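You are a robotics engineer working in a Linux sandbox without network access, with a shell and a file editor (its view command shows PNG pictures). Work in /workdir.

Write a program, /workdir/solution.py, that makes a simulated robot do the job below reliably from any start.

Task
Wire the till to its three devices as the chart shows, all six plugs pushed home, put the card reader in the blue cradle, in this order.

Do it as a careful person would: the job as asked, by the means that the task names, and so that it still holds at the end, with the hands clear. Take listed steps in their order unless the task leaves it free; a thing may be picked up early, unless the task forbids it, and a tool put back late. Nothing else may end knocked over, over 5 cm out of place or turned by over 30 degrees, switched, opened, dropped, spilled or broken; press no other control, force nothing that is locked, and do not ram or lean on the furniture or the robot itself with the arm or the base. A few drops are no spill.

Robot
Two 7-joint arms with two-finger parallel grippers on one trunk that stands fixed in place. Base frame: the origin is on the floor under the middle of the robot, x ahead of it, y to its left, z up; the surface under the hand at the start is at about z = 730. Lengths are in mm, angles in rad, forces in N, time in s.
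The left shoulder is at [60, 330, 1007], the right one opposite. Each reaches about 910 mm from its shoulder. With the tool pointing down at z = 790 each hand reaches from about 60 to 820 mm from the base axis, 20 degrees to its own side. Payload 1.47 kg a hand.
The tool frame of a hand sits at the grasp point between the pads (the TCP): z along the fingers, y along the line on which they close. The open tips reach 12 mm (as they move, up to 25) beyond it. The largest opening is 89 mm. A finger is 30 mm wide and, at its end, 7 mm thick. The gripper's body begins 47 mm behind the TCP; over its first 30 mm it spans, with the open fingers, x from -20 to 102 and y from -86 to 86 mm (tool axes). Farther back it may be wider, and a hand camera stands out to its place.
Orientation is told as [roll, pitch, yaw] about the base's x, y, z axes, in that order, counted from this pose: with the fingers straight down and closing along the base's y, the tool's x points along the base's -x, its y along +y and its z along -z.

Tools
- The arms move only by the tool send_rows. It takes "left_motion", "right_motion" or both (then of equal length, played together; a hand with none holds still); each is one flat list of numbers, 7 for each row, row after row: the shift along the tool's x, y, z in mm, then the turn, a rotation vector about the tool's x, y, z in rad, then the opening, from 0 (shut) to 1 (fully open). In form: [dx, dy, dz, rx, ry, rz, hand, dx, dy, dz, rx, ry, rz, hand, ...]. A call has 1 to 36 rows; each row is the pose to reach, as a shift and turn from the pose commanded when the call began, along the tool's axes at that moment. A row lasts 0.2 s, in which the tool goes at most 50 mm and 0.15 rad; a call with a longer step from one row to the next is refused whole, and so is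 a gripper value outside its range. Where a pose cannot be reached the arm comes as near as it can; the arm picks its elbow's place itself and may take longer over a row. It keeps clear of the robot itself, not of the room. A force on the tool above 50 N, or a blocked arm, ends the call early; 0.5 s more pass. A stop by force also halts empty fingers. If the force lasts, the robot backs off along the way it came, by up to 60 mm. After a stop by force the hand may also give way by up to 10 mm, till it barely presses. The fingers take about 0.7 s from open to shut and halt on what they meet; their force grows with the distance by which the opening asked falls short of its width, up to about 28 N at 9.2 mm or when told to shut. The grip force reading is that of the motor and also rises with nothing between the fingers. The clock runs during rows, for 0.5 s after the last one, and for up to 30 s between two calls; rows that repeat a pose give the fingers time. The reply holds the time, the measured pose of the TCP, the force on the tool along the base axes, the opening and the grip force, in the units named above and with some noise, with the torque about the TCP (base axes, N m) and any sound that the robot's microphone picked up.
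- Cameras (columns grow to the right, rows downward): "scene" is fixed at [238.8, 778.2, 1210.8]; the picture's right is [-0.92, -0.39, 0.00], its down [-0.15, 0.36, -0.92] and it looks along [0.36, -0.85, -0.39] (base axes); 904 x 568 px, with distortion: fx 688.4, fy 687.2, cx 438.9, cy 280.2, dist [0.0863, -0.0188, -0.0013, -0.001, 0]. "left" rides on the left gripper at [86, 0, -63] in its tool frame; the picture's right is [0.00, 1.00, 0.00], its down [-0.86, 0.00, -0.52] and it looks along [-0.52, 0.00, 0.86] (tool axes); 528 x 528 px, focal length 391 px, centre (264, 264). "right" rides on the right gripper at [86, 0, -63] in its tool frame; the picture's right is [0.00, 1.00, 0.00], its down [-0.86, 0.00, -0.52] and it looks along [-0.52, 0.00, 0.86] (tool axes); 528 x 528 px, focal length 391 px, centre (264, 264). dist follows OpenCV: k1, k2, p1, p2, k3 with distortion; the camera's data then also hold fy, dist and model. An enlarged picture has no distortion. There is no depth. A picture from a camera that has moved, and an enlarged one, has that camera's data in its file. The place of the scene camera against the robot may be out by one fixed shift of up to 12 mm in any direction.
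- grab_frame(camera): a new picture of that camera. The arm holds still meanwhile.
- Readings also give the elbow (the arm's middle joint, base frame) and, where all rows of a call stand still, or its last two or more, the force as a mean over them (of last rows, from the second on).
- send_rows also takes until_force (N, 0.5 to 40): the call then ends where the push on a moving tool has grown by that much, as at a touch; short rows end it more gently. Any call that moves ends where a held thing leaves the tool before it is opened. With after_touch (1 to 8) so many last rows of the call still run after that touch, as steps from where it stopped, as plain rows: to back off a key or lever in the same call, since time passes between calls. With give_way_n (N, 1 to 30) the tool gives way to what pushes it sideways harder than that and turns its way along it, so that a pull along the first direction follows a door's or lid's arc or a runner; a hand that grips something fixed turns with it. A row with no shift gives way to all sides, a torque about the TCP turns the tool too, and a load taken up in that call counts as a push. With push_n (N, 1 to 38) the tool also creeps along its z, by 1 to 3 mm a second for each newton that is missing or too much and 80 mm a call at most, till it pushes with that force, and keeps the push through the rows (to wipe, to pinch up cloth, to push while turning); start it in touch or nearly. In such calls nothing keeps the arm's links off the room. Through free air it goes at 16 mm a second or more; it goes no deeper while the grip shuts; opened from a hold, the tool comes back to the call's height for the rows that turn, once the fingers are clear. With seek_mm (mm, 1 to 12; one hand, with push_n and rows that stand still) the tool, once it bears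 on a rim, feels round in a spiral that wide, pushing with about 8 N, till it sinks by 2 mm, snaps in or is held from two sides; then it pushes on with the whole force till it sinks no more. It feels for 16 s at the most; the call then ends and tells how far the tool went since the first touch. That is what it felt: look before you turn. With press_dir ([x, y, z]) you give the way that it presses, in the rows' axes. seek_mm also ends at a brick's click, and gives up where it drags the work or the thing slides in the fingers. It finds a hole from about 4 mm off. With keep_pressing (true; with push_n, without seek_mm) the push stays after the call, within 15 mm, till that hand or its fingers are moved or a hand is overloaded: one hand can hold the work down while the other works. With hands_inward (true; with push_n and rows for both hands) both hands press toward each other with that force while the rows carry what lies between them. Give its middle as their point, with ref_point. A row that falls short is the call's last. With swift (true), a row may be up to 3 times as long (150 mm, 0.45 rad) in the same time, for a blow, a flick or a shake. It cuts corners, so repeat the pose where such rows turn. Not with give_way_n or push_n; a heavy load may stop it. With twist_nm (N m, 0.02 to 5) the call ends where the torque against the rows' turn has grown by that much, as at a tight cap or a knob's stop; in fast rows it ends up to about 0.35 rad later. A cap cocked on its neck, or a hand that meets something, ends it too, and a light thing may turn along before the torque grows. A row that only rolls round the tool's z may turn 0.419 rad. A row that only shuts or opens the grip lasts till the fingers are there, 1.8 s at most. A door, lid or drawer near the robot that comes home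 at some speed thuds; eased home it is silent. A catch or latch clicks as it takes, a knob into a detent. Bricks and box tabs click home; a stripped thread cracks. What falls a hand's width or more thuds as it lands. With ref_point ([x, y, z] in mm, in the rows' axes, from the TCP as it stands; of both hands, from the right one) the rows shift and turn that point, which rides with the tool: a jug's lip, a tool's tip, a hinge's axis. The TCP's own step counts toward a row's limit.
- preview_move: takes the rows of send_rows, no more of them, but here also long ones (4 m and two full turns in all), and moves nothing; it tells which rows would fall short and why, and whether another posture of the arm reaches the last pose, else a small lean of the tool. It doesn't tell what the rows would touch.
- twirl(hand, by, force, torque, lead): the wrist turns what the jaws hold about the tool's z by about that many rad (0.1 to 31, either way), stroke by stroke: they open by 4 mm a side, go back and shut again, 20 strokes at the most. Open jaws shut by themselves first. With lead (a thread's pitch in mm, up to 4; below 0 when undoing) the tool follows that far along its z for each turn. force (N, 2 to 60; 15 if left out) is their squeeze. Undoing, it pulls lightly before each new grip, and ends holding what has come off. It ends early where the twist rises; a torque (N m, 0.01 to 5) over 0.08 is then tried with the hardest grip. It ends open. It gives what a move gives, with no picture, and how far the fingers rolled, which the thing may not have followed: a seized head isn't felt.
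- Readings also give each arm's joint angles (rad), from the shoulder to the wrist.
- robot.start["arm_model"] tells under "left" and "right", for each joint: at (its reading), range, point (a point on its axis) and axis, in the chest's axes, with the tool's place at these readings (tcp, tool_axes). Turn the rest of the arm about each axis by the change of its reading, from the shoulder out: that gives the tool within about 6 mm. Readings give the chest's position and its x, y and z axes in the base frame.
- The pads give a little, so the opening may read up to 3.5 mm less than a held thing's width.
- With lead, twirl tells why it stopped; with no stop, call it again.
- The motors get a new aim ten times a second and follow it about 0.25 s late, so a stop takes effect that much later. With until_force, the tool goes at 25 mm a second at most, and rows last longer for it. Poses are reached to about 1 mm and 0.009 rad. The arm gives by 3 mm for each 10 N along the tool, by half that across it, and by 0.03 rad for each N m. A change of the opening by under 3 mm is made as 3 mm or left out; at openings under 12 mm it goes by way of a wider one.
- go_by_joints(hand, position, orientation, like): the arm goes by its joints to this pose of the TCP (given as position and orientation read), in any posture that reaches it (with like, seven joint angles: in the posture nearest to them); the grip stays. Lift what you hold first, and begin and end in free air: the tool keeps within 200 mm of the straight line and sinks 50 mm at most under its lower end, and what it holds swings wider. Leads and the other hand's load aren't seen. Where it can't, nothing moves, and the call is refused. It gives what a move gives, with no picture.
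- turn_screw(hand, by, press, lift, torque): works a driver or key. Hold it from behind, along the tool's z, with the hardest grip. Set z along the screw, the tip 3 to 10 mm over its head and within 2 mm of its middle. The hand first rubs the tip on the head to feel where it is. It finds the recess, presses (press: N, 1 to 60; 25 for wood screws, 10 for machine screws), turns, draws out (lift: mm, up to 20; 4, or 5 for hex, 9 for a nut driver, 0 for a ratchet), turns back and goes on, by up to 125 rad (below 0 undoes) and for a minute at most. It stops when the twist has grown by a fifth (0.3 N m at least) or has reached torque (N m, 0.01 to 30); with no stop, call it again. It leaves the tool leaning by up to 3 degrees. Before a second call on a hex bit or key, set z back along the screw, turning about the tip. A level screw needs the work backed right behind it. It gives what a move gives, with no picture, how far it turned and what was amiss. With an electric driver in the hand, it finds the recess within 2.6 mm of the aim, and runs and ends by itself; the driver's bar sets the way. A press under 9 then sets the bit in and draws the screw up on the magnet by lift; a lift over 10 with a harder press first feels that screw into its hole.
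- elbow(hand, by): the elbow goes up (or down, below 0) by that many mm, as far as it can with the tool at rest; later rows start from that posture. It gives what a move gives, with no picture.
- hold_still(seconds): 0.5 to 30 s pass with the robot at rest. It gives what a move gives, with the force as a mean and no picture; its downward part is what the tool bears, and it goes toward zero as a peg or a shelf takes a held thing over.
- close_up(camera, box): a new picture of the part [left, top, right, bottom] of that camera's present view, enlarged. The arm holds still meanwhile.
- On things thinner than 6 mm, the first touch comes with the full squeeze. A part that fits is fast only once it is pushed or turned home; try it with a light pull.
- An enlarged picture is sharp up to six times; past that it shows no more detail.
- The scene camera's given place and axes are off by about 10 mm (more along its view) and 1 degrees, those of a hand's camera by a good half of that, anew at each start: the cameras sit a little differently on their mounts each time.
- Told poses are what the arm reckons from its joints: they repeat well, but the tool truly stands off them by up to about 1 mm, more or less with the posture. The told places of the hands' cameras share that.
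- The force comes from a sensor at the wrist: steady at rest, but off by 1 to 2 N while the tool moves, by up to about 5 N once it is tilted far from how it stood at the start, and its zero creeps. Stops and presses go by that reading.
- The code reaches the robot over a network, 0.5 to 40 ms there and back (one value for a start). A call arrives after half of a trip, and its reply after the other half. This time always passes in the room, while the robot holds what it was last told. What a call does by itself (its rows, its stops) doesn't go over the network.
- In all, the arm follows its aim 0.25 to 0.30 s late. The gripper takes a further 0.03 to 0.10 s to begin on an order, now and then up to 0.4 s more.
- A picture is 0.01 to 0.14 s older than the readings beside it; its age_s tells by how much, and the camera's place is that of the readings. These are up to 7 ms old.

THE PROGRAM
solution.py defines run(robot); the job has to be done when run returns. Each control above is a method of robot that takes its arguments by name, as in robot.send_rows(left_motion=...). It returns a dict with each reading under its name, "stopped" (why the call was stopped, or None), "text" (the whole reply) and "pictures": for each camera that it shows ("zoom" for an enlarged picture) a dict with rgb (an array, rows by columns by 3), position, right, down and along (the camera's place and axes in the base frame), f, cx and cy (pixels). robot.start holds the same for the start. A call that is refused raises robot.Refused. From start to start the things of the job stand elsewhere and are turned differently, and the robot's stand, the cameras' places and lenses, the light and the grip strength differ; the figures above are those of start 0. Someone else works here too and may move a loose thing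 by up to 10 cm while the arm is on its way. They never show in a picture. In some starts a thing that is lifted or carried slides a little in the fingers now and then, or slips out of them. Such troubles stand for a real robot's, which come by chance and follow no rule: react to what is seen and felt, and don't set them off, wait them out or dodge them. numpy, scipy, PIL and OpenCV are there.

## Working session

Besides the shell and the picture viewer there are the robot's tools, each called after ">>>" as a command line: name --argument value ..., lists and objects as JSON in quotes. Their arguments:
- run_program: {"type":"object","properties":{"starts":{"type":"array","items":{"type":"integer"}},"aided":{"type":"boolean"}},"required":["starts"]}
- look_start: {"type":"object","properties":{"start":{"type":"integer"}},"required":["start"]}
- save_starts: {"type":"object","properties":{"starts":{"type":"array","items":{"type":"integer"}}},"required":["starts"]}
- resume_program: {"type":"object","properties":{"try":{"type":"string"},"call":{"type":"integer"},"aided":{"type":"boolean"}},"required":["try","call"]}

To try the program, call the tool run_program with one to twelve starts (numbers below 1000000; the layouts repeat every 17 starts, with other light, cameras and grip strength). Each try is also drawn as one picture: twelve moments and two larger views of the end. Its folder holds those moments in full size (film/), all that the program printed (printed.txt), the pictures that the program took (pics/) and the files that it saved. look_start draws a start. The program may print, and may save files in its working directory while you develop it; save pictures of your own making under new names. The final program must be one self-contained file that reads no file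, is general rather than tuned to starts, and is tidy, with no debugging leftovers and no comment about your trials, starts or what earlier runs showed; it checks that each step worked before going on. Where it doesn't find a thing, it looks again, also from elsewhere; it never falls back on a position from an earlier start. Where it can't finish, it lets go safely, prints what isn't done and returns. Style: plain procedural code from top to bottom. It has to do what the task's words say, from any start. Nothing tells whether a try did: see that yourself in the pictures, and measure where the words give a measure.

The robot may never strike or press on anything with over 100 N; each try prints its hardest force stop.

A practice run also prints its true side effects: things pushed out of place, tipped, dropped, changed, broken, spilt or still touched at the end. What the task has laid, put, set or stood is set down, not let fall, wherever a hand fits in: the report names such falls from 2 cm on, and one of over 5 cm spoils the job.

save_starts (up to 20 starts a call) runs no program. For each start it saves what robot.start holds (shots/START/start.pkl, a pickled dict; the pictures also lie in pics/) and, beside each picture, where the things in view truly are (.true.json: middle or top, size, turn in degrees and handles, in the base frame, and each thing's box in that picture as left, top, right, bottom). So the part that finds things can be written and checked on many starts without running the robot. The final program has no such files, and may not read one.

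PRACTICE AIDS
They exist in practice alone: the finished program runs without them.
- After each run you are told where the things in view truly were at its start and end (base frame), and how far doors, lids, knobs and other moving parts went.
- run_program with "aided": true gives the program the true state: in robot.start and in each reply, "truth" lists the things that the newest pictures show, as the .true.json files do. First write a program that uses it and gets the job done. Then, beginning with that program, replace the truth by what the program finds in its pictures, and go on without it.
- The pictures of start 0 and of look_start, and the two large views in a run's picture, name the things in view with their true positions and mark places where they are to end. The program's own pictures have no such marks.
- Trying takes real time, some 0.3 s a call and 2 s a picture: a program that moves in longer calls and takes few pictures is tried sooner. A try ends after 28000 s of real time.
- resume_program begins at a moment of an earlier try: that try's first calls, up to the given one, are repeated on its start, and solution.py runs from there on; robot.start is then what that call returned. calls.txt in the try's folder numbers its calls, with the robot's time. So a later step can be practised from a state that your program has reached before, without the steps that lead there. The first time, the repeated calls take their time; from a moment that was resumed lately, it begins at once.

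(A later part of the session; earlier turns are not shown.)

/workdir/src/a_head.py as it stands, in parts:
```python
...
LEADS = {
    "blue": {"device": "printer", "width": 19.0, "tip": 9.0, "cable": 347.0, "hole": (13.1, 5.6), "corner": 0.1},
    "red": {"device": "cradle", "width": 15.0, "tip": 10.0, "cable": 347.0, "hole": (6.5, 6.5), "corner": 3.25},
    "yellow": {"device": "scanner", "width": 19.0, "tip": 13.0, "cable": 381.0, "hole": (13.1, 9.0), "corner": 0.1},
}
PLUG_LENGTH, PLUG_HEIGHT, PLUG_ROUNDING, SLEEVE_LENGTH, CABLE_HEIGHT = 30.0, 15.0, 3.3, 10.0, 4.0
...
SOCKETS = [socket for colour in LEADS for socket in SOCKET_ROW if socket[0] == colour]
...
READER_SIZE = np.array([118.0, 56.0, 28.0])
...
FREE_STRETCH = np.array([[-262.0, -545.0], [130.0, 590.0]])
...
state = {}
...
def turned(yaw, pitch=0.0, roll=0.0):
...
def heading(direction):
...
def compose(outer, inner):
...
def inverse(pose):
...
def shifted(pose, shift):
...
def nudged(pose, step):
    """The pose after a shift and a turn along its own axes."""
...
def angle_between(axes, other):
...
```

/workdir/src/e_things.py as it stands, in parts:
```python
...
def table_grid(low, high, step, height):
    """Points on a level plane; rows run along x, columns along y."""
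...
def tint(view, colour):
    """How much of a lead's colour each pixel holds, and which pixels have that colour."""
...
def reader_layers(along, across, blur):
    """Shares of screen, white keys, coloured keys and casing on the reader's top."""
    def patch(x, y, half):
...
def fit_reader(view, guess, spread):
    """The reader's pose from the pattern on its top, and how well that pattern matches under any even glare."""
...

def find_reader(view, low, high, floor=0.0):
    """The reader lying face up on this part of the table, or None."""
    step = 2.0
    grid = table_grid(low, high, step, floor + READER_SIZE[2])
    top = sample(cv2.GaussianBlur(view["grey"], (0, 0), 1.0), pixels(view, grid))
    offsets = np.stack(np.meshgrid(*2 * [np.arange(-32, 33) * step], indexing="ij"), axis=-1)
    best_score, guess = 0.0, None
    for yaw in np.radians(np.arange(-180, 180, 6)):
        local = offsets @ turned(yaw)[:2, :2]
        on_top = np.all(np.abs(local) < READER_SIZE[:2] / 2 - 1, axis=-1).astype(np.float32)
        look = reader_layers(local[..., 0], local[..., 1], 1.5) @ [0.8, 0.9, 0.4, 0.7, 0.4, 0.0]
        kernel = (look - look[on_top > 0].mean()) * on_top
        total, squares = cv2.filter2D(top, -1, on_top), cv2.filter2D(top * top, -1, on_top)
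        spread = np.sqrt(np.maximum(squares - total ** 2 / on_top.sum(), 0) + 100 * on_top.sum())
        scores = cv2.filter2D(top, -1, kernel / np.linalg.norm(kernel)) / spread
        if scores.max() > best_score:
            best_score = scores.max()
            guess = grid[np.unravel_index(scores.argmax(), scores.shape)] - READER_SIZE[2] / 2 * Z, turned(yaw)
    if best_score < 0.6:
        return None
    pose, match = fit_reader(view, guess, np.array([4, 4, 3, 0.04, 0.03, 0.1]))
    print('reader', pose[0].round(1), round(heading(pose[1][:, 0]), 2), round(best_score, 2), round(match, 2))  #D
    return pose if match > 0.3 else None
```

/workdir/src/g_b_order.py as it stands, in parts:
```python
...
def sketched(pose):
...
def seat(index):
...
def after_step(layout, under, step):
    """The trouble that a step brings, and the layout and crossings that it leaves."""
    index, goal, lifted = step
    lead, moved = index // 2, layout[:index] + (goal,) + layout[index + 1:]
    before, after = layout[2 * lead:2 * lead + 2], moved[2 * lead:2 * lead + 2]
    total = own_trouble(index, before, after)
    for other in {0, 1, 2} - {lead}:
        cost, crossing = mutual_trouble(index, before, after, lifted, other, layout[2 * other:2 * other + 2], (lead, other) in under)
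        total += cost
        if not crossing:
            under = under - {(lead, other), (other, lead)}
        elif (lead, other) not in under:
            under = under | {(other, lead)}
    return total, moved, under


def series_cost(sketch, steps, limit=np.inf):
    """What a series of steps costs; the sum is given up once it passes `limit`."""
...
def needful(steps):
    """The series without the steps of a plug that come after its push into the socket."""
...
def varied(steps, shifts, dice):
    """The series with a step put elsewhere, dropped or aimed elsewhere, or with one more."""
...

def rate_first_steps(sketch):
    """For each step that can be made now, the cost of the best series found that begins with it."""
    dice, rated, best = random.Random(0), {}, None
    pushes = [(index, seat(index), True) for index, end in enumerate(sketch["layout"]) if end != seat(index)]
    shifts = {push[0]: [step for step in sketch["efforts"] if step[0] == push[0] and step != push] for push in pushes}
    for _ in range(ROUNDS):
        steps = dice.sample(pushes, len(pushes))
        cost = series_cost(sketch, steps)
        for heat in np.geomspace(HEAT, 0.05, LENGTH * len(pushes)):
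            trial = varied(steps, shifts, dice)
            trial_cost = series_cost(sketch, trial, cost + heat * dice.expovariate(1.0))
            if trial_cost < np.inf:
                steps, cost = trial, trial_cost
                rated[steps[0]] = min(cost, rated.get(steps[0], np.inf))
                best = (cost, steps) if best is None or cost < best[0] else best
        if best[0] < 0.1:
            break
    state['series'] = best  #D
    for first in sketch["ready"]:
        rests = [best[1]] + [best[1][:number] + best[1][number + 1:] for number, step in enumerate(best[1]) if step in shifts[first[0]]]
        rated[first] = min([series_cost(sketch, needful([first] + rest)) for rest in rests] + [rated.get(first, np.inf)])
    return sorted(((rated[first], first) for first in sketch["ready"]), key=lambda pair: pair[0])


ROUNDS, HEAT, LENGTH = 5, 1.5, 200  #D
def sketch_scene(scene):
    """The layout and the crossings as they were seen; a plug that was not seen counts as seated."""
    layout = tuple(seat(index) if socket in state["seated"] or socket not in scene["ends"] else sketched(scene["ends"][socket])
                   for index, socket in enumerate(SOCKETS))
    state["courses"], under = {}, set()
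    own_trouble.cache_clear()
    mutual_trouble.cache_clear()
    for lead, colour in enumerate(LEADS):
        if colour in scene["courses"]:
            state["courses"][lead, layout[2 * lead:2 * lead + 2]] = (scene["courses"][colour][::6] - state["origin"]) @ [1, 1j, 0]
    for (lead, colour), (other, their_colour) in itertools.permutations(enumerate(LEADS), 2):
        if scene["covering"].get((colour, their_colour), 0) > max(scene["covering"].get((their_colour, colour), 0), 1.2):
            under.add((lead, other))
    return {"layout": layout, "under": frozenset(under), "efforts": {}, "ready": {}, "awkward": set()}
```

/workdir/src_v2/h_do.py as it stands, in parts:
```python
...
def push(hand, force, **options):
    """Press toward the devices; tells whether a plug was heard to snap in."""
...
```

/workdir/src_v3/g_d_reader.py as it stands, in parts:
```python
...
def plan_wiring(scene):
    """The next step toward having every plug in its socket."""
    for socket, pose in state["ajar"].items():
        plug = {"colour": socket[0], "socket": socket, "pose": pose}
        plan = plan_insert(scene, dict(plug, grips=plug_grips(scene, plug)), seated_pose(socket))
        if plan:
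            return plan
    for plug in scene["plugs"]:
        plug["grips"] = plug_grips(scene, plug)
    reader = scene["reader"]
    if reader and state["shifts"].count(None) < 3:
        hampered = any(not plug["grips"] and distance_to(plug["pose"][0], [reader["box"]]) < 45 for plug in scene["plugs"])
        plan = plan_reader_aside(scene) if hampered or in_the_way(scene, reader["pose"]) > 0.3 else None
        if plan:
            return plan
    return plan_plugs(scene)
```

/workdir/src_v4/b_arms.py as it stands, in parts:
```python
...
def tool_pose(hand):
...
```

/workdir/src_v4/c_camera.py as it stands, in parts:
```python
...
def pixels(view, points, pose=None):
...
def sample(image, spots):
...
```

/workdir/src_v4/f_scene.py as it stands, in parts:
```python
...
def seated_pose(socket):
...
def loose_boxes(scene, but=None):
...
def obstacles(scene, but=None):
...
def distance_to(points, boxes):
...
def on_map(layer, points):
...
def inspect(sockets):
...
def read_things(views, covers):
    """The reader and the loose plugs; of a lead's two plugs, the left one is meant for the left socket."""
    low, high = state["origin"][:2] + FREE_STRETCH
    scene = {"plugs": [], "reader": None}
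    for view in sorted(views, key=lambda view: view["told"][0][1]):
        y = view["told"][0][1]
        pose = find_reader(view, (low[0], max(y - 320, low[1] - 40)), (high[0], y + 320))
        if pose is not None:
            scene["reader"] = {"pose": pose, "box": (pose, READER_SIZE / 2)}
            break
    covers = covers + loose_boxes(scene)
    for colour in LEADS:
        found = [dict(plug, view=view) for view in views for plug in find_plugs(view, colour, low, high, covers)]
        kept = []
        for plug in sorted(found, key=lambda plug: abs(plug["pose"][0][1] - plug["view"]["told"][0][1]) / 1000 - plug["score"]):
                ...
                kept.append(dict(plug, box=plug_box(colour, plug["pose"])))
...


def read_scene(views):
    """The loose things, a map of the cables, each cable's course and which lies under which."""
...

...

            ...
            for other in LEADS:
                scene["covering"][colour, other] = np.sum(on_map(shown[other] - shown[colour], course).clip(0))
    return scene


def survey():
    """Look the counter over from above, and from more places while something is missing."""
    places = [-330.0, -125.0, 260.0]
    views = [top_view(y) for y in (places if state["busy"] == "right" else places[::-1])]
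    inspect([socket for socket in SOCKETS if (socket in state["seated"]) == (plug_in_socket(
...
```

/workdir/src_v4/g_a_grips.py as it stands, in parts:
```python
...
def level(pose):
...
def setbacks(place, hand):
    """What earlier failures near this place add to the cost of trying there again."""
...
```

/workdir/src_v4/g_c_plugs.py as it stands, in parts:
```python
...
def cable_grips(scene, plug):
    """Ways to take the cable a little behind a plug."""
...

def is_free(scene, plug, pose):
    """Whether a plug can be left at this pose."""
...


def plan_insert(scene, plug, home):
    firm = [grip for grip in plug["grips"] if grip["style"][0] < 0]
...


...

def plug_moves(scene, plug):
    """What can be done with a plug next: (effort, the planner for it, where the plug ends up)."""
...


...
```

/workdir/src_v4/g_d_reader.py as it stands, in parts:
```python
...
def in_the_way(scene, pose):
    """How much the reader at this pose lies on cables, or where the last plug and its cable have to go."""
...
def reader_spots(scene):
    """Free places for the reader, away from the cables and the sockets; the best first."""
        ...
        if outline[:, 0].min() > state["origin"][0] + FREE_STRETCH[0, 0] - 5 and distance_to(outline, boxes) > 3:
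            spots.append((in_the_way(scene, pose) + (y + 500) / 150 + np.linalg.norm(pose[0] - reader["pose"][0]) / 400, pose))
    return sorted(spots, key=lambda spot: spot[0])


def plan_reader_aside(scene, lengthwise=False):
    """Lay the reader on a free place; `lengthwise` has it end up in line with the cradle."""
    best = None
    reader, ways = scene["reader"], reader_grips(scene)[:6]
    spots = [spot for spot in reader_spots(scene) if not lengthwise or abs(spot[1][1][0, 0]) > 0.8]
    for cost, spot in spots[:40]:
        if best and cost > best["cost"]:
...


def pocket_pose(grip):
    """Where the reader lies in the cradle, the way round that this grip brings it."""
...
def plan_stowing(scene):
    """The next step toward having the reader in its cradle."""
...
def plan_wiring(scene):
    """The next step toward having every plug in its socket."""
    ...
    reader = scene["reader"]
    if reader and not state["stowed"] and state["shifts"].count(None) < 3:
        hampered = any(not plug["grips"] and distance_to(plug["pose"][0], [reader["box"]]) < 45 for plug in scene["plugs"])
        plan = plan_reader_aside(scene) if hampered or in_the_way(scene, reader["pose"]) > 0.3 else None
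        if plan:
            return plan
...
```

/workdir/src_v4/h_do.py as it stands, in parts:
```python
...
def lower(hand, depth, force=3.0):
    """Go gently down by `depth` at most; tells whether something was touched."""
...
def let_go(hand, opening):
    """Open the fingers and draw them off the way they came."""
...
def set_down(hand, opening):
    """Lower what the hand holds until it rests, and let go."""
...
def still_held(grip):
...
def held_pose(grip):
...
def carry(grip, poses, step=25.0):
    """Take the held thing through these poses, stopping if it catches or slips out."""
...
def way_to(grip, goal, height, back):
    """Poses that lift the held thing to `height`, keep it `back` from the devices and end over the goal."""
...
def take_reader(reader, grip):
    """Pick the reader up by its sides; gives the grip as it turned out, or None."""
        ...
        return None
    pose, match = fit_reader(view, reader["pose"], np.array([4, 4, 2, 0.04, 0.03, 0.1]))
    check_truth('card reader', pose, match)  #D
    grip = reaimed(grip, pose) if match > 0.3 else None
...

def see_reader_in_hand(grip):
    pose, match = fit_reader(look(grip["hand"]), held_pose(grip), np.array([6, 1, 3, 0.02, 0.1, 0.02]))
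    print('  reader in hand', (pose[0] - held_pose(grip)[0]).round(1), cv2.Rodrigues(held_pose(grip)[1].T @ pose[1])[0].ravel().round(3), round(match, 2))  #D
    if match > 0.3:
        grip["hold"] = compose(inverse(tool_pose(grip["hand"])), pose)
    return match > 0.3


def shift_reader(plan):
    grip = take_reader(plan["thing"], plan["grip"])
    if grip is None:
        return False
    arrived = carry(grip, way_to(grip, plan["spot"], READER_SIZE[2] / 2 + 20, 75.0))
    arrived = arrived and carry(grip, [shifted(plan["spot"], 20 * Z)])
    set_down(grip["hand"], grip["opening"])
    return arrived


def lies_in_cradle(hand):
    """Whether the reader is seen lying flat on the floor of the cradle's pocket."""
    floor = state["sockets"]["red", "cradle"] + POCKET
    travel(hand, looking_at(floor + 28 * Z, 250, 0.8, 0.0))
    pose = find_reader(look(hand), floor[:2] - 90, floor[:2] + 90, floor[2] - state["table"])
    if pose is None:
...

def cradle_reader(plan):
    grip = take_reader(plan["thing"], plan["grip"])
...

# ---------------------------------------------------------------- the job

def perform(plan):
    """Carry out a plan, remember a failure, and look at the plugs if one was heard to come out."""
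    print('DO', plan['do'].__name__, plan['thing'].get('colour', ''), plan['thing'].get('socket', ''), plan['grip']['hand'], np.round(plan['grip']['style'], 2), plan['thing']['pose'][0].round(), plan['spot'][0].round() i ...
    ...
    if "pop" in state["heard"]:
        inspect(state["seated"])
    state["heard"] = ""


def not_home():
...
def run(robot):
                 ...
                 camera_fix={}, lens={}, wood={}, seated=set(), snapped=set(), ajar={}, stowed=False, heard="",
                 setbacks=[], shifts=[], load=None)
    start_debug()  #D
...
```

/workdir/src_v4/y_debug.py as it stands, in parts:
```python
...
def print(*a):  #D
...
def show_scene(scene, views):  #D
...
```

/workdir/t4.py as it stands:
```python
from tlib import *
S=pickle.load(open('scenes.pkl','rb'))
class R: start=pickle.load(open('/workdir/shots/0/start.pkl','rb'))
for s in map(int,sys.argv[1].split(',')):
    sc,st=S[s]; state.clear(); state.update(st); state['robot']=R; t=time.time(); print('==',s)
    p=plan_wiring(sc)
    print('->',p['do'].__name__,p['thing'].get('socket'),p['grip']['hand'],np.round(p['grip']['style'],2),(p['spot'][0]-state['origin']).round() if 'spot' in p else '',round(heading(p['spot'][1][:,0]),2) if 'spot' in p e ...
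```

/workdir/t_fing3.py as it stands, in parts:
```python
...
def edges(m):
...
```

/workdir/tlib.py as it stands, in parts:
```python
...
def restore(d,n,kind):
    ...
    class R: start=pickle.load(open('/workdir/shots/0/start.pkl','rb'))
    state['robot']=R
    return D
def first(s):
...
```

View /workdir/m.jpg

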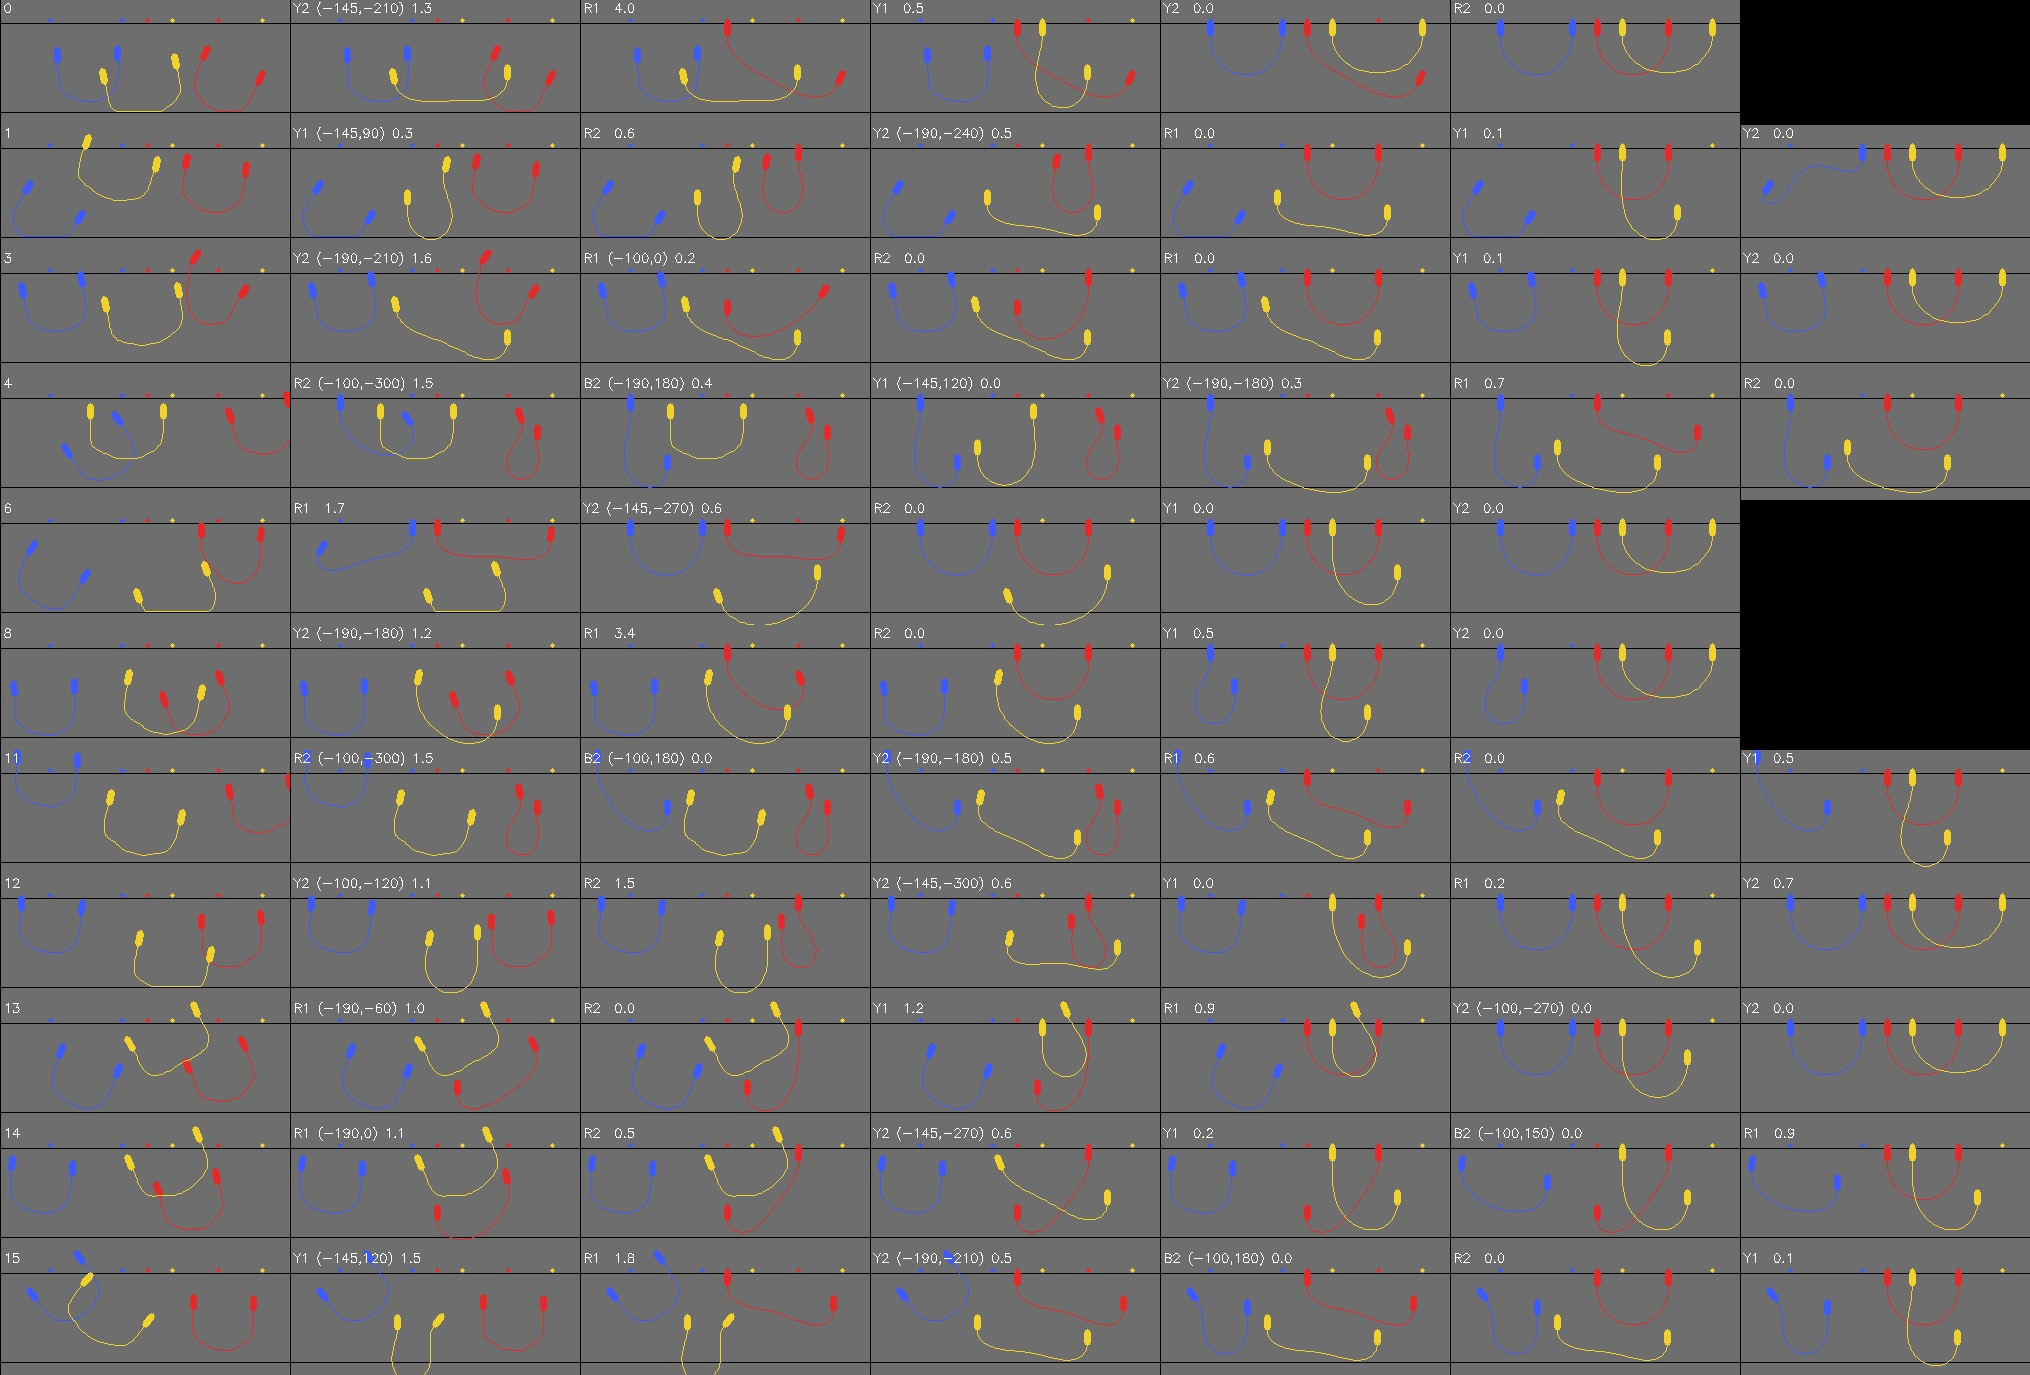

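```bash
cd /workdir; python - <<'E'
def sub(p,a,b):
    s=open(p).read(); assert s.count(a)==1,(p,a,s.count(a)); open(p,'w').write(s.replace(a,b))
def between(p,a,b,new):
    s=open(p).read(); i=s.index(a); j=s.index(b,i) if b else len(s); open(p,'w').write(s[:i]+new+s[j:])
p='src/g_b_order.py'
sub(p,'        total += cost\n','        total += 1.4 * cost\n')
between(p,'def rate_first_steps','def sketch_scene','''def rate_first_steps(sketch):
    """The steps that can be made now, each with the cost of the best series found that begins with it.

    The series are found by annealing; the first round goes on from the one that was planned last.
    """
    pushes = [(index, seat(index), True) for index, end in enumerate(sketch["layout"]) if end != seat(index)]
    shifts = {push[0]: [step for step in sketch["efforts"] if step[0] == push[0]] for push in pushes}
    dice, rated, best, least = random.Random(0), {}, None, np.inf
    for attempt in range(2 * len(pushes)):
        known = [step for step in state["series"] if attempt == 0 and (step in sketch["efforts"] or step in pushes)]
        steps = needful(known + dice.sample(pushes, len(pushes)))
        cost = series_cost(sketch, steps)
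        for heat in np.geomspace(0.3 if known else 3.0, 0.05, 900 * len(pushes)):
            if cost < least:
                best, least = steps, cost
            trial = varied(steps, shifts, dice)
            trial_cost = series_cost(sketch, trial, cost + heat * dice.expovariate(1.0))
            if trial_cost < np.inf:
                steps, cost = trial, trial_cost
                rated[steps[0]] = min(cost, rated.get(steps[0], np.inf))
    state["series"] = best[1:]
    print('  series', round(least, 2), ' '.join('BBRRYY'[i] + '12'[i % 2] + ('' if g == seat(i) else '(%d,%d)' % (g[0].real, g[0].imag)) + '~' * (not l) for i, g, l in best), set(sketch['under']))  #D
    for first in sketch["ready"]:
        rests = [best] + [best[:number] + best[number + 1:] for number, step in enumerate(best) if step in shifts[first[0]]]
        rated[first] = min([series_cost(sketch, needful([first] + rest)) for rest in rests] + [rated.get(first, np.inf)])
    return sorted(((rated[first], first) for first in sketch["ready"]), key=lambda pair: pair[0])


''')
p='src/g_c_plugs.py'
between(p,'def plug_moves',None,'''def add_steps(sketch, scene, plug):
    """Enter what can be done with a plug: the effort of each shift, and for steps open now their planner and goal."""
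    pose, home, index = plug["pose"], seated_pose(plug["socket"]), SOCKETS.index(plug["socket"])
    effort = 1.0 + state["shifts"].count(plug["socket"])
    moves = []
    for x, y in itertools.product((-100.0, -145.0, -190.0), np.arange(-450.0, 500.0, 30.0)) if plug["grips"] else []:
        spot = state["origin"] + [x, y, PLUG_HEIGHT / 2], np.eye(3)
        distance = np.linalg.norm(spot[0] - pose[0])
        if 35 - 60 * angle_between(pose[1], spot[1]) < distance < 330:
            moves.append((effort + distance / 1000, plan_shift, spot))
    if not plug["grips"] or plug["covered"] or setbacks(pose[0], None) > 1:
        plug["cable grips"] = cable_grips(scene, plug)
        hemmed_in = pose[0][0] > state["origin"][0] - 25
        ways = [np.pi] if hemmed_in else heading(-pose[1][:, 0]) + np.array([0.0, -0.5, 0.5, -1.0, 1.0])
        moves += [(effort + length / 300, plan_pull, shifted(pose, length * turned(way)[:, 0])) for length in range(50, 190, 15) for way in ways]
    for cost, planner, spot in moves:
        step = index, sketched(spot), planner is plan_shift
        if in_the_open(spot):
            sketch["efforts"][step] = cost
            if distance_to(patch(spot, (-35, 30), (-30, 30), 10.0), obstacles(scene, plug)) > 5:
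                sketch["ready"][step] = planner, plug, spot
    if not plan_insert(scene, plug, home):
        sketch["awkward"].add(sketch["layout"][index])
    elif distance_to(patch(shifted(home, -14 * Z), (-73, 15), (-30, 30), 8.0), loose_boxes(scene, plug)) > 3:
        sketch["ready"][index, seat(index), True] = plan_insert, plug, home


def plan_plugs(scene):
    """The move that costs least, counting the moves that have to come after it."""
    sketch, best = sketch_scene(scene), None
    for plug in scene["plugs"]:
        add_steps(sketch, scene, plug)
    for cost, step in rate_first_steps(sketch) if sketch["ready"] else []:
        if best and cost > best["cost"]:
            break
        planner, plug, pose = sketch["ready"][step]
        plan = planner(scene, plug, pose)
        if plan and (best is None or cost + 0.4 * plan["cost"] < best["cost"]):
            best = dict(plan, cost=cost + 0.4 * plan["cost"])
            print('  plan', planner.__name__, plug['socket'], (pose[0] - state['origin']).round(), plan['grip']['hand'], np.round(plan['grip']['style'], 2), round(cost, 2), round(plan['cost'], 2))  #D
    return best


''')
between(p,'def is_free','def plan_insert','''def in_the_open(pose):
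    """Whether a plug left at this pose is clear of the devices and of the counter's edges."""
    place = pose[0] - state["origin"]
    return FREE_STRETCH[0, 0] + 45 < place[0] < -65 and FREE_STRETCH[0, 1] + 70 < place[1] < FREE_STRETCH[1, 1] - 70


''')
# covered plugs
p='src/f_scene.py'
sub(p,'''                scene["covering"][colour, other] = np.sum(on_map(shown[other] - shown[colour], course).clip(0))
''','''                scene["covering"][colour, other] = np.sum(on_map(shown[other] - shown[colour], course).clip(0))
    for plug in scene["plugs"]:
        spots = pixels(plug["view"], patch(plug["pose"], (-27, 20), (0, 0), 1.0)[None])
        across = {other: sample(tint(plug["view"], other)[1].astype(np.float32), spots).sum() / 2 for other in LEADS if other != plug["colour"]}
        plug["covered"] = max(across.values()) > 2
        for other, length in across.items():
            scene["covering"][plug["colour"], other] = scene["covering"].get((plug["colour"], other), 0) + 5 * length * (length > 2)
''')
between(p,'    scene = {"plugs": [], "reader": None}\n    for view','    covers = covers + loose_boxes(scene)','''    pose = None if state["stowed"] else find_reader(views, low - [0, 40], high + [30, 0], (0.0, 16.0, 32.0))
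    scene = {"plugs": [], "reader": pose and {"pose": pose, "box": (pose, READER_SIZE / 2)}}
''')
p='src/e_things.py'
between(p,'def find_reader',None,'''def place_reader(view, low, high, floor):
    """Where the reader's top fits best on this part of the table, lying `floor` over it, and how well."""
    step = 2.0
    grid = table_grid(low, high, step, floor + READER_SIZE[2])
    top = sample(cv2.GaussianBlur(view["grey"], (0, 0), 1.0), pixels(view, grid))
    offsets = np.stack(np.meshgrid(*2 * [np.arange(-32, 33) * step], indexing="ij"), axis=-1)
    best_score, guess = 0.0, None
    for yaw in np.radians(np.arange(-180, 180, 6)):
        local = offsets @ turned(yaw)[:2, :2]
        on_top = np.all(np.abs(local) < READER_SIZE[:2] / 2 - 1, axis=-1).astype(np.float32)
        look = reader_layers(local[..., 0], local[..., 1], 1.5) @ [0.8, 0.9, 0.4, 0.7, 0.4, 0.0]
        kernel = (look - look[on_top > 0].mean()) * on_top
        total, squares = cv2.filter2D(top, -1, on_top), cv2.filter2D(top * top, -1, on_top)
        spread = np.sqrt(np.maximum(squares - total ** 2 / on_top.sum(), 0) + 100 * on_top.sum())
        scores = cv2.filter2D(top, -1, kernel / np.linalg.norm(kernel)) / spread
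        if scores.max() > best_score:
            best_score = scores.max()
            guess = grid[np.unravel_index(scores.argmax(), scores.shape)] - READER_SIZE[2] / 2 * Z, turned(yaw)
    if best_score < 0.55:
        return guess, 0.0
    pose, match = fit_reader(view, guess, np.array([4, 4, 5, 0.06, 0.06, 0.1]))
    print('reader', pose[0].round(1), round(heading(pose[1][:, 0]), 2), pose[1][:2, 2].round(2), floor, round(best_score, 2), round(match, 2))  #D
    return pose, match


def find_reader(views, low, high, floors):
    """The reader lying face up on this part of the table, or on something there; or None."""
    best, best_match = None, 0.35
    for floor, view in itertools.product(floors, sorted(views, key=lambda view: view["told"][0][1])):
        y = view["told"][0][1]
        pose, match = place_reader(view, (low[0], max(y - 320, low[1])), (high[0], min(y + 320, high[1])), floor)
        if match > best_match:
            best, best_match = pose, match
        if match > 0.48:
            break
    return best


''')
p='src/g_d_reader.py'
sub(p,'''spots.append((in_the_way(scene, pose) + (y + 500) / 150 + np.linalg.norm(pose[0] - reader["pose"][0]) / 400, pose))''',
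'''remoteness = (y + 500) / 150 + max(x + 105, 0) / 100 + np.linalg.norm(pose[0] - reader["pose"][0]) / 400
            spots.append((in_the_way(scene, pose) + remoteness, pose))''')
sub(p,'''`lengthwise` has it end up in line with the cradle."""''','''`lengthwise` asks for a new one in the open, in line with the cradle."""''')
sub(p,'''    spots = [spot for spot in reader_spots(scene) if not lengthwise or abs(spot[1][1][0, 0]) > 0.8]
''','''    spots = reader_spots(scene)
    if lengthwise:
        spots = [(cost, (place, axes)) for cost, (place, axes) in spots
                 if abs(axes[0, 0]) > 0.8 and place[0] < state["origin"][0] - 100 and np.linalg.norm(place - reader["pose"][0]) > 30]
''')
p='src/h_do.py'
sub(p,'''np.array([4, 4, 2, 0.04, 0.03, 0.1]))
    check_truth''','''np.array([4, 4, 3, 0.06, 0.06, 0.1]))
    check_truth''')
between(p,'def see_reader_in_hand','def shift_reader','''def see_reader_in_hand(grip):
    """Measure how the reader has slid or tipped between the fingers, if its top can be made out."""
    view, best_match = look(grip["hand"]), 0.33
    expected = held_pose(grip)
    for slide, drop, pitch in itertools.product((0.0, -9.0, 9.0), (0.0, -7.0), (0.0, -0.2, 0.2, -0.4, 0.4)):
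        pose, match = fit_reader(view, nudged(expected, np.array([slide, 0, drop, 0, pitch, 0])), np.array([6, 1, 3, 0.02, 0.1, 0.02]))
        print('  reader in hand', (pose[0] - expected[0]).round(1), cv2.Rodrigues(expected[1].T @ pose[1])[0].ravel().round(3), round(match, 2))  #D
        if match > best_match:
            grip["hold"], best_match = compose(inverse(tool_pose(grip["hand"])), pose), match
        if match > 0.42:
            break


def put_back(grip, pose):
    """Return the reader to where it was taken from, over the cables and plugs, and set it down."""
    if still_held(grip):
        height = max(held_pose(grip)[0][2] + 5 - state["table"], READER_SIZE[2] / 2 + 37)
        if carry(grip, way_to(grip, level(pose), height, 77.0)):
            carry(grip, [(np.r_[pose[0][:2], state["table"] + height], level(pose)[1])])
    set_down(grip["hand"], grip["opening"])


''')
sub(p,'''    arrived = carry(grip, way_to(grip, plan["spot"], READER_SIZE[2] / 2 + 20, 75.0))
    arrived = arrived and carry(grip, [shifted(plan["spot"], 20 * Z)])
''','''    rise = max(plan["thing"]["pose"][0][2] - plan["spot"][0][2], 0.0) + 20
    arrived = carry(grip, way_to(grip, plan["spot"], READER_SIZE[2] / 2 + rise, 75.0) + [shifted(plan["spot"], 20 * Z)])
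''')
sub(p,'''find_reader(look(hand), floor[:2] - 90, floor[:2] + 90, floor[2] - state["table"])''','''find_reader([look(hand)], floor[:2] - 90, floor[:2] + 90, [floor[2] - state["table"]])''')
between(p,'def cradle_reader','# ---------------------------------------------------------------- the job','''def lay_in_pocket(grip, pocket):
    """Lower the reader from over the pocket, lined up anew if it bears on the rim; tells whether it got down."""
    for _ in range(3):
        see_reader_in_hand(grip)
        if not carry(grip, [shifted(pocket, 23 * Z)]):
            break
        lower(grip["hand"], 27.0)
        print('  lowered', (held_pose(grip)[0] - pocket[0]).round(1))  #D
        if held_pose(grip)[0][2] < pocket[0][2] + 4.5:
            return True
        carry(grip, [shifted(pocket, 27 * Z)])
    return False


def cradle_reader(plan):
    grip = take_reader(plan["thing"], plan["grip"])
    if grip is None:
        return False
    start, pocket = held_pose(grip), pocket_pose(grip)
    over = shifted(pocket, 27 * Z)
    if np.linalg.norm(start[0] - pocket[0]) < 50:
        arrived = carry(grip, [(np.r_[start[0][:2], max(over[0][2], start[0][2] + 5)], start[1]), over])
    else:
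        before = shifted(over, -165 * X)
        arrived = carry(grip, way_to(grip, before, max(start[0][2] - state["table"] + 15, READER_SIZE[2] / 2 + 37), 77.0))
        if arrived:
            see_reader_in_hand(grip)
            arrived = carry(grip, [before, over])
    if arrived and lay_in_pocket(grip, pocket):
        let_go(grip["hand"], READER_SIZE[1] + 14)
        state["stowed"] = lies_in_cradle(grip["hand"])
    else:
        put_back(grip, start)
    return state["stowed"]


''')
sub(p,'''"""Carry out a plan, remember a failure, and look at the plugs if one was heard to come out."""''','''"""Carry out a plan and remember a failure. If a plug was heard to come out, all are due for a look and a push."""''')
sub(p,'''        inspect(state["seated"])
''','''        inspect(state["seated"])
        state["ajar"] = {socket: seated_pose(socket) for socket in state["seated"]} | state["ajar"]
''')
sub(p,'setbacks=[], shifts=[], load=None)','setbacks=[], shifts=[], series=[], load=None)')
sub('tlib.py',"state['robot']=R\n    return D","state['robot']=R; state.setdefault('series',[]); state.setdefault('stowed',False)\n    return D")
E
python t2.py > o1.txt 2>&1; grep -E "==|covering|reader|FALSE|Error" o1.txt | paste - - - | cut -c1-200
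```

```text
== 0	reader [ 614.4 -398.8  742.7] 0.47 [ 0. -0.] 0.0 0.81 0.54	  covering {'b<y': 3.2}
== 1	reader [ 586.6 -506.9  741.9] -2.57 [ 0.   -0.02] 0.0 0.82 0.57	  covering {}
== 2	reader [ 580.3 -380.5  743.9] -1.49 [-0. -0.] 0.0 0.88 0.67	  covering {'y<r': 5.0}
== 3	reader [ 653.9 -432.7  744.5] -3.14 [0.01 0.  ] 0.0 0.89 0.66	  covering {}
== 4	reader [ 563.9 -409.7  745.8] -1.83 [0.02 0.03] 0.0 0.81 0.52	  covering {'y<b': 3.8}
== 5	reader [ 531.3 -374.1  743. ] -1.55 [-0.01  0.01] 0.0 0.87 0.55	  covering {'r<y': 4.0}
== 6	reader [ 592.8 -212.3  744.9] 2.89 [0.01 0.  ] 0.0 0.86 0.69	  covering {}
== 7	reader [ 554.1 -428.3  744. ] -1.79 [-0.01 -0.  ] 0.0 0.85 0.54	  covering {}
== 8	reader [ 545.6 -368.   741.1] 2.53 [-0.   -0.01] 0.0 0.88 0.65	  covering {'y<r': 5.2}
== 9	reader [ 479.8 -303.8  743.6] -3.07 [0.01 0.02] 0.0 0.85 0.54	  covering {'y<r': 3.7}
== 10	reader [ 599.3 -382.9  742.2] -2.2 [ 0.01 -0.01] 0.0 0.83 0.53	  covering {}
== 11	reader [ 570.2 -388.5  746.6] -0.11 [0.05 0.02] 0.0 0.86 0.7	  covering {}
== 12	reader [ 502.2 -351.5  742. ] 2.63 [ 0.01 -0.  ] 0.0 0.88 0.69	  covering {'r<y': 10.0}
== 13	reader [ 609.7 -275.8  741.2] 2.44 [-0.   -0.02] 0.0 0.83 0.63	  covering {'y<r': 13.1}
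== 14	reader [ 510.1 -301.3  742.9] 1.35 [-0.    0.01] 0.0 0.87 0.67	  covering {'y<r': 8.5}
== 15	reader [ 578.1 -293.8  742.4] -0.37 [ 0.   -0.01] 0.0 0.81 0.61	  covering {'b<y': 13.7}
== 16	reader [ 629.6 -433.2  744.6] 0.01 [ 0.01 -0.  ] 0.0 0.9 0.66	  covering {'r<y': 4.2}
```

```bash
cd /workdir; python - <<'E'
def sub(p,a,b):
    s=open(p).read(); assert s.count(a)==1,(p,a,s.count(a)); open(p,'w').write(s.replace(a,b))
sub('src/g_d_reader.py','''        plan = plan_reader_aside(scene) if hampered or in_the_way(scene, reader["pose"]) > 0.3 else None
''','''        missing = len(scene["ends"]) < len(SOCKETS)
        plan = plan_reader_aside(scene) if hampered or missing or in_the_way(scene, reader["pose"]) > 0.3 else None
''')
sub('src/g_d_reader.py','if reader and not state["stowed"] and state','if reader and state')
E
(python t4.py 0,1,2,3,4,5,6,7 > o1.txt 2>&1 & python t4.py 8,9,10,11,12,13,14,15,16 > o2.txt 2>&1; wait); cat o1.txt o2.txt | grep -v "  plan" | cut -c1-200
python - <<'E'
import os; os.chdir('/workdir')
from tlib import *
for d,n in (('011_start34',12),('011_start45',12),('011_start45',21),('011_start44',18)):
    D=restore(d,n,'scene'); state['shifts']=[]; sc=read_scene(D['views']); show_scene(sc,D['views']); print([p['covered'] for p in sc['plugs']]); t=time.time()
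    p=plan_wiring(sc) if not_home() else plan_stowing(sc)
    print('->',p['do'].__name__,p['thing'].get('socket'),p['grip']['hand'],np.round(p['grip']['style'],2),(p['spot'][0]-state['origin']).round() if 'spot' in p else '',round(time.time()-t,1))
E
```

```text
== 0
  series 7.69 Y2(-190,-60) R1 Y2(-100,-180) Y1 Y2 R2 B2 B1 {(0, 2)}
-> shift_plug ('yellow', 'scanner') left [-7.    1.2   0.17  0.  ] [-190.  -60.    8.] 0.0 [12, 14, 13, 14, 14, 15] 8.4
== 1
  series 7.61 R2 B2 Y1(-120,180)~ Y2(-190,-240) R1 Y1 B1 Y2 set()
-> insert_plug ('blue', 'till') right [-7.    1.2   0.17  0.  ]   [12, 20, 9, 11, 0, 12] 10.0
== 2
-> shift_reader None right [ 0.   10.63  0.    0.  ] [-105. -470.   14.] -1.57 [0, 6, 12, 19, 15, 16] 3.2
== 3
  series 5.25 R1(-90,-145)~ Y2(-190,-90) R1 Y2(-190,-210) R2 Y1 B2 B1 Y2 set()
-> insert_plug ('blue', 'printer') left [-7.    1.2   0.17  0.  ]   [14, 6, 0, 6, 11, 5] 14.4
== 4
-> shift_reader None right [ 0.   13.89  0.    0.  ] [-105. -455.   14.] -2.09 [12, 18, 12, 5, 17, 12] 4.5
== 5
-> shift_reader None right [ 0.   10.76  0.    0.  ] [-120. -470.   14.] -1.57 [14, 6, 12, 12, 17, 15] 3.7
== 6
  series 3.84 R1 Y2(-145,-270) R2 Y1 B2 Y2 B1 set()
-> insert_plug ('red', 'till') left [-7.    1.2   0.17  0.  ]   [6, 7, 12, 12, 19, 4] 8.5
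== 7
-> shift_reader None right [ 0.   11.38  0.    0.  ] [-150. -470.   14.] -1.57 [14, 12, 8, 12, 13, 18] 3.6
== 8
-> shift_reader None right [ 0.   10.22  0.    0.  ] [-105. -470.   14.] 2.62 [14, 14, 21, 20, 18, 15] 4.3
== 9
  series 5.05 Y1 B2 R2(-190,-270) R1(-190,-30) Y2 R2 R1 B1 {(2, 1)}
-> shift_plug ('red', 'cradle') left [-7.    1.2   0.17  0.  ] [-190. -300.    8.] 0.0 [10, 5, 15, 18, 19, 15] 7.4
== 10
-> shift_reader None right [-0.   10.44  0.    1.  ] [-105. -470.   14.] -2.62 [13, 15, 18, 0, 15, 18] 4.1
== 11
-> shift_reader None right [-0.   15.85  0.    1.  ] [-135. -485.   14.] 0.0 [0, 0, 14, 12, 17, 13] 3.1
== 12
  series 7.41 B2 Y1(-190,-30) B1 Y2(-190,-360) R1(-100,-90) R2 R1 Y1 Y2 {(1, 2)}
-> shift_plug ('yellow', 'till') right [-7.    1.2   0.17  0.  ] [-190.  -30.    8.] 0.0 [8, 14, 15, 10, 21, 4] 11.2
== 13
-> shift_reader None right [-0.    9.67  0.    1.  ] [-105. -470.   14.] 2.62 [6, 13, 18, 15, 7, 0] 3.6
== 14
  series 8.86 Y2(-67,-152)~ R2(-190,-210) R1(-190,60) Y1 Y2 R1 B1 R2 B2 {(2, 1)}
-> insert_plug ('blue', 'printer') left [-7.    1.2   0.17  0.  ]   [9, 10, 6, 19, 7, 0] 16.1
== 15
-> shift_reader None right [-0.   10.56  0.    1.  ] [-135. -485.   14.] 0.0 [8, 2, 12, 12, 5, 21] 3.7
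== 16
-> shift_reader None right [-22.    12.51   0.     1.  ] [-105. -485.   14.] 0.0 [14, 11, 18, 12, 16, 14] 3.5
reader [ 615.6 -399.9  743.2] 0.47 [-0.  0.] 0.0 0.83 0.61
  covering {'r<y': 26.6}
SCENE 3 [('r', -112, -124, 8, -12, 1.8), ('r', -160, -337, 8, -34, 1.91)]
[np.True_, np.False_]
  series 1.36 R1(-161,-81)~ R2 R1 {(1, 2)}
  plan plan_pull ('red', 'till') [-161.  -81.    8.] left [0.  0.3 0.  0. ] 1.36 0.25
-> pull_plug ('red', 'till') left [0.  0.3 0.  0. ] [-161.  -81.    8.] 1.2
reader [ 575.  -486.3  741.8] -0.01 [0.   0.01] 0.0 0.88 0.54
  covering {'r<y': 9.0, 'y<r': 9.0}
SCENE 3 [('b', -71, 395, 8, 2, 1.62), ('b', -72, 224, 8, 0, 1.95), ('r', -218, -301, 9, -114, 1.95), ('y', -184, -298, 8, -34, 1.68)]
[np.False_, np.False_, np.False_, np.False_]
  series 5.57 Y2(-100,-360) Y2 B2 B1 R2(-79,-280)~ R2 set()
  plan plan_insert ('blue', 'till') [-13.  75.  24.] left [-7.    1.2   0.17  0.  ] 5.57 0.67
-> insert_plug ('blue', 'till') left [-7.    1.2   0.17  0.  ]  3.8
reader [ 574.2 -486.1  743.1] -0.01 [0.01 0.  ] 0.0 0.87 0.54
  covering {'r<y': 6.1, 'y<r': 5.4}
SCENE 3 [('r', -183, -250, 9, -39, 1.95)]
[np.False_]
  series 2.05 R2(-190,-180) R2 {(1, 2)}
  plan plan_shift ('red', 'cradle') [-190. -180.    8.] right [-7.    1.2   0.17  0.  ] 2.05 0.06
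-> shift_plug ('red', 'cradle') right [-7.    1.2   0.17  0.  ] [-190. -180.    8.] 0.3
reader [ 639.7 -420.5  742.2] -2.62 [-0.   -0.01] 0.0 0.89 0.52
  covering {'y<r': 4.1}
SCENE 3 []
[]
-> shift_reader None right [-0.   10.96  0.    1.  ] [-105. -470.   14.] 1.8
```

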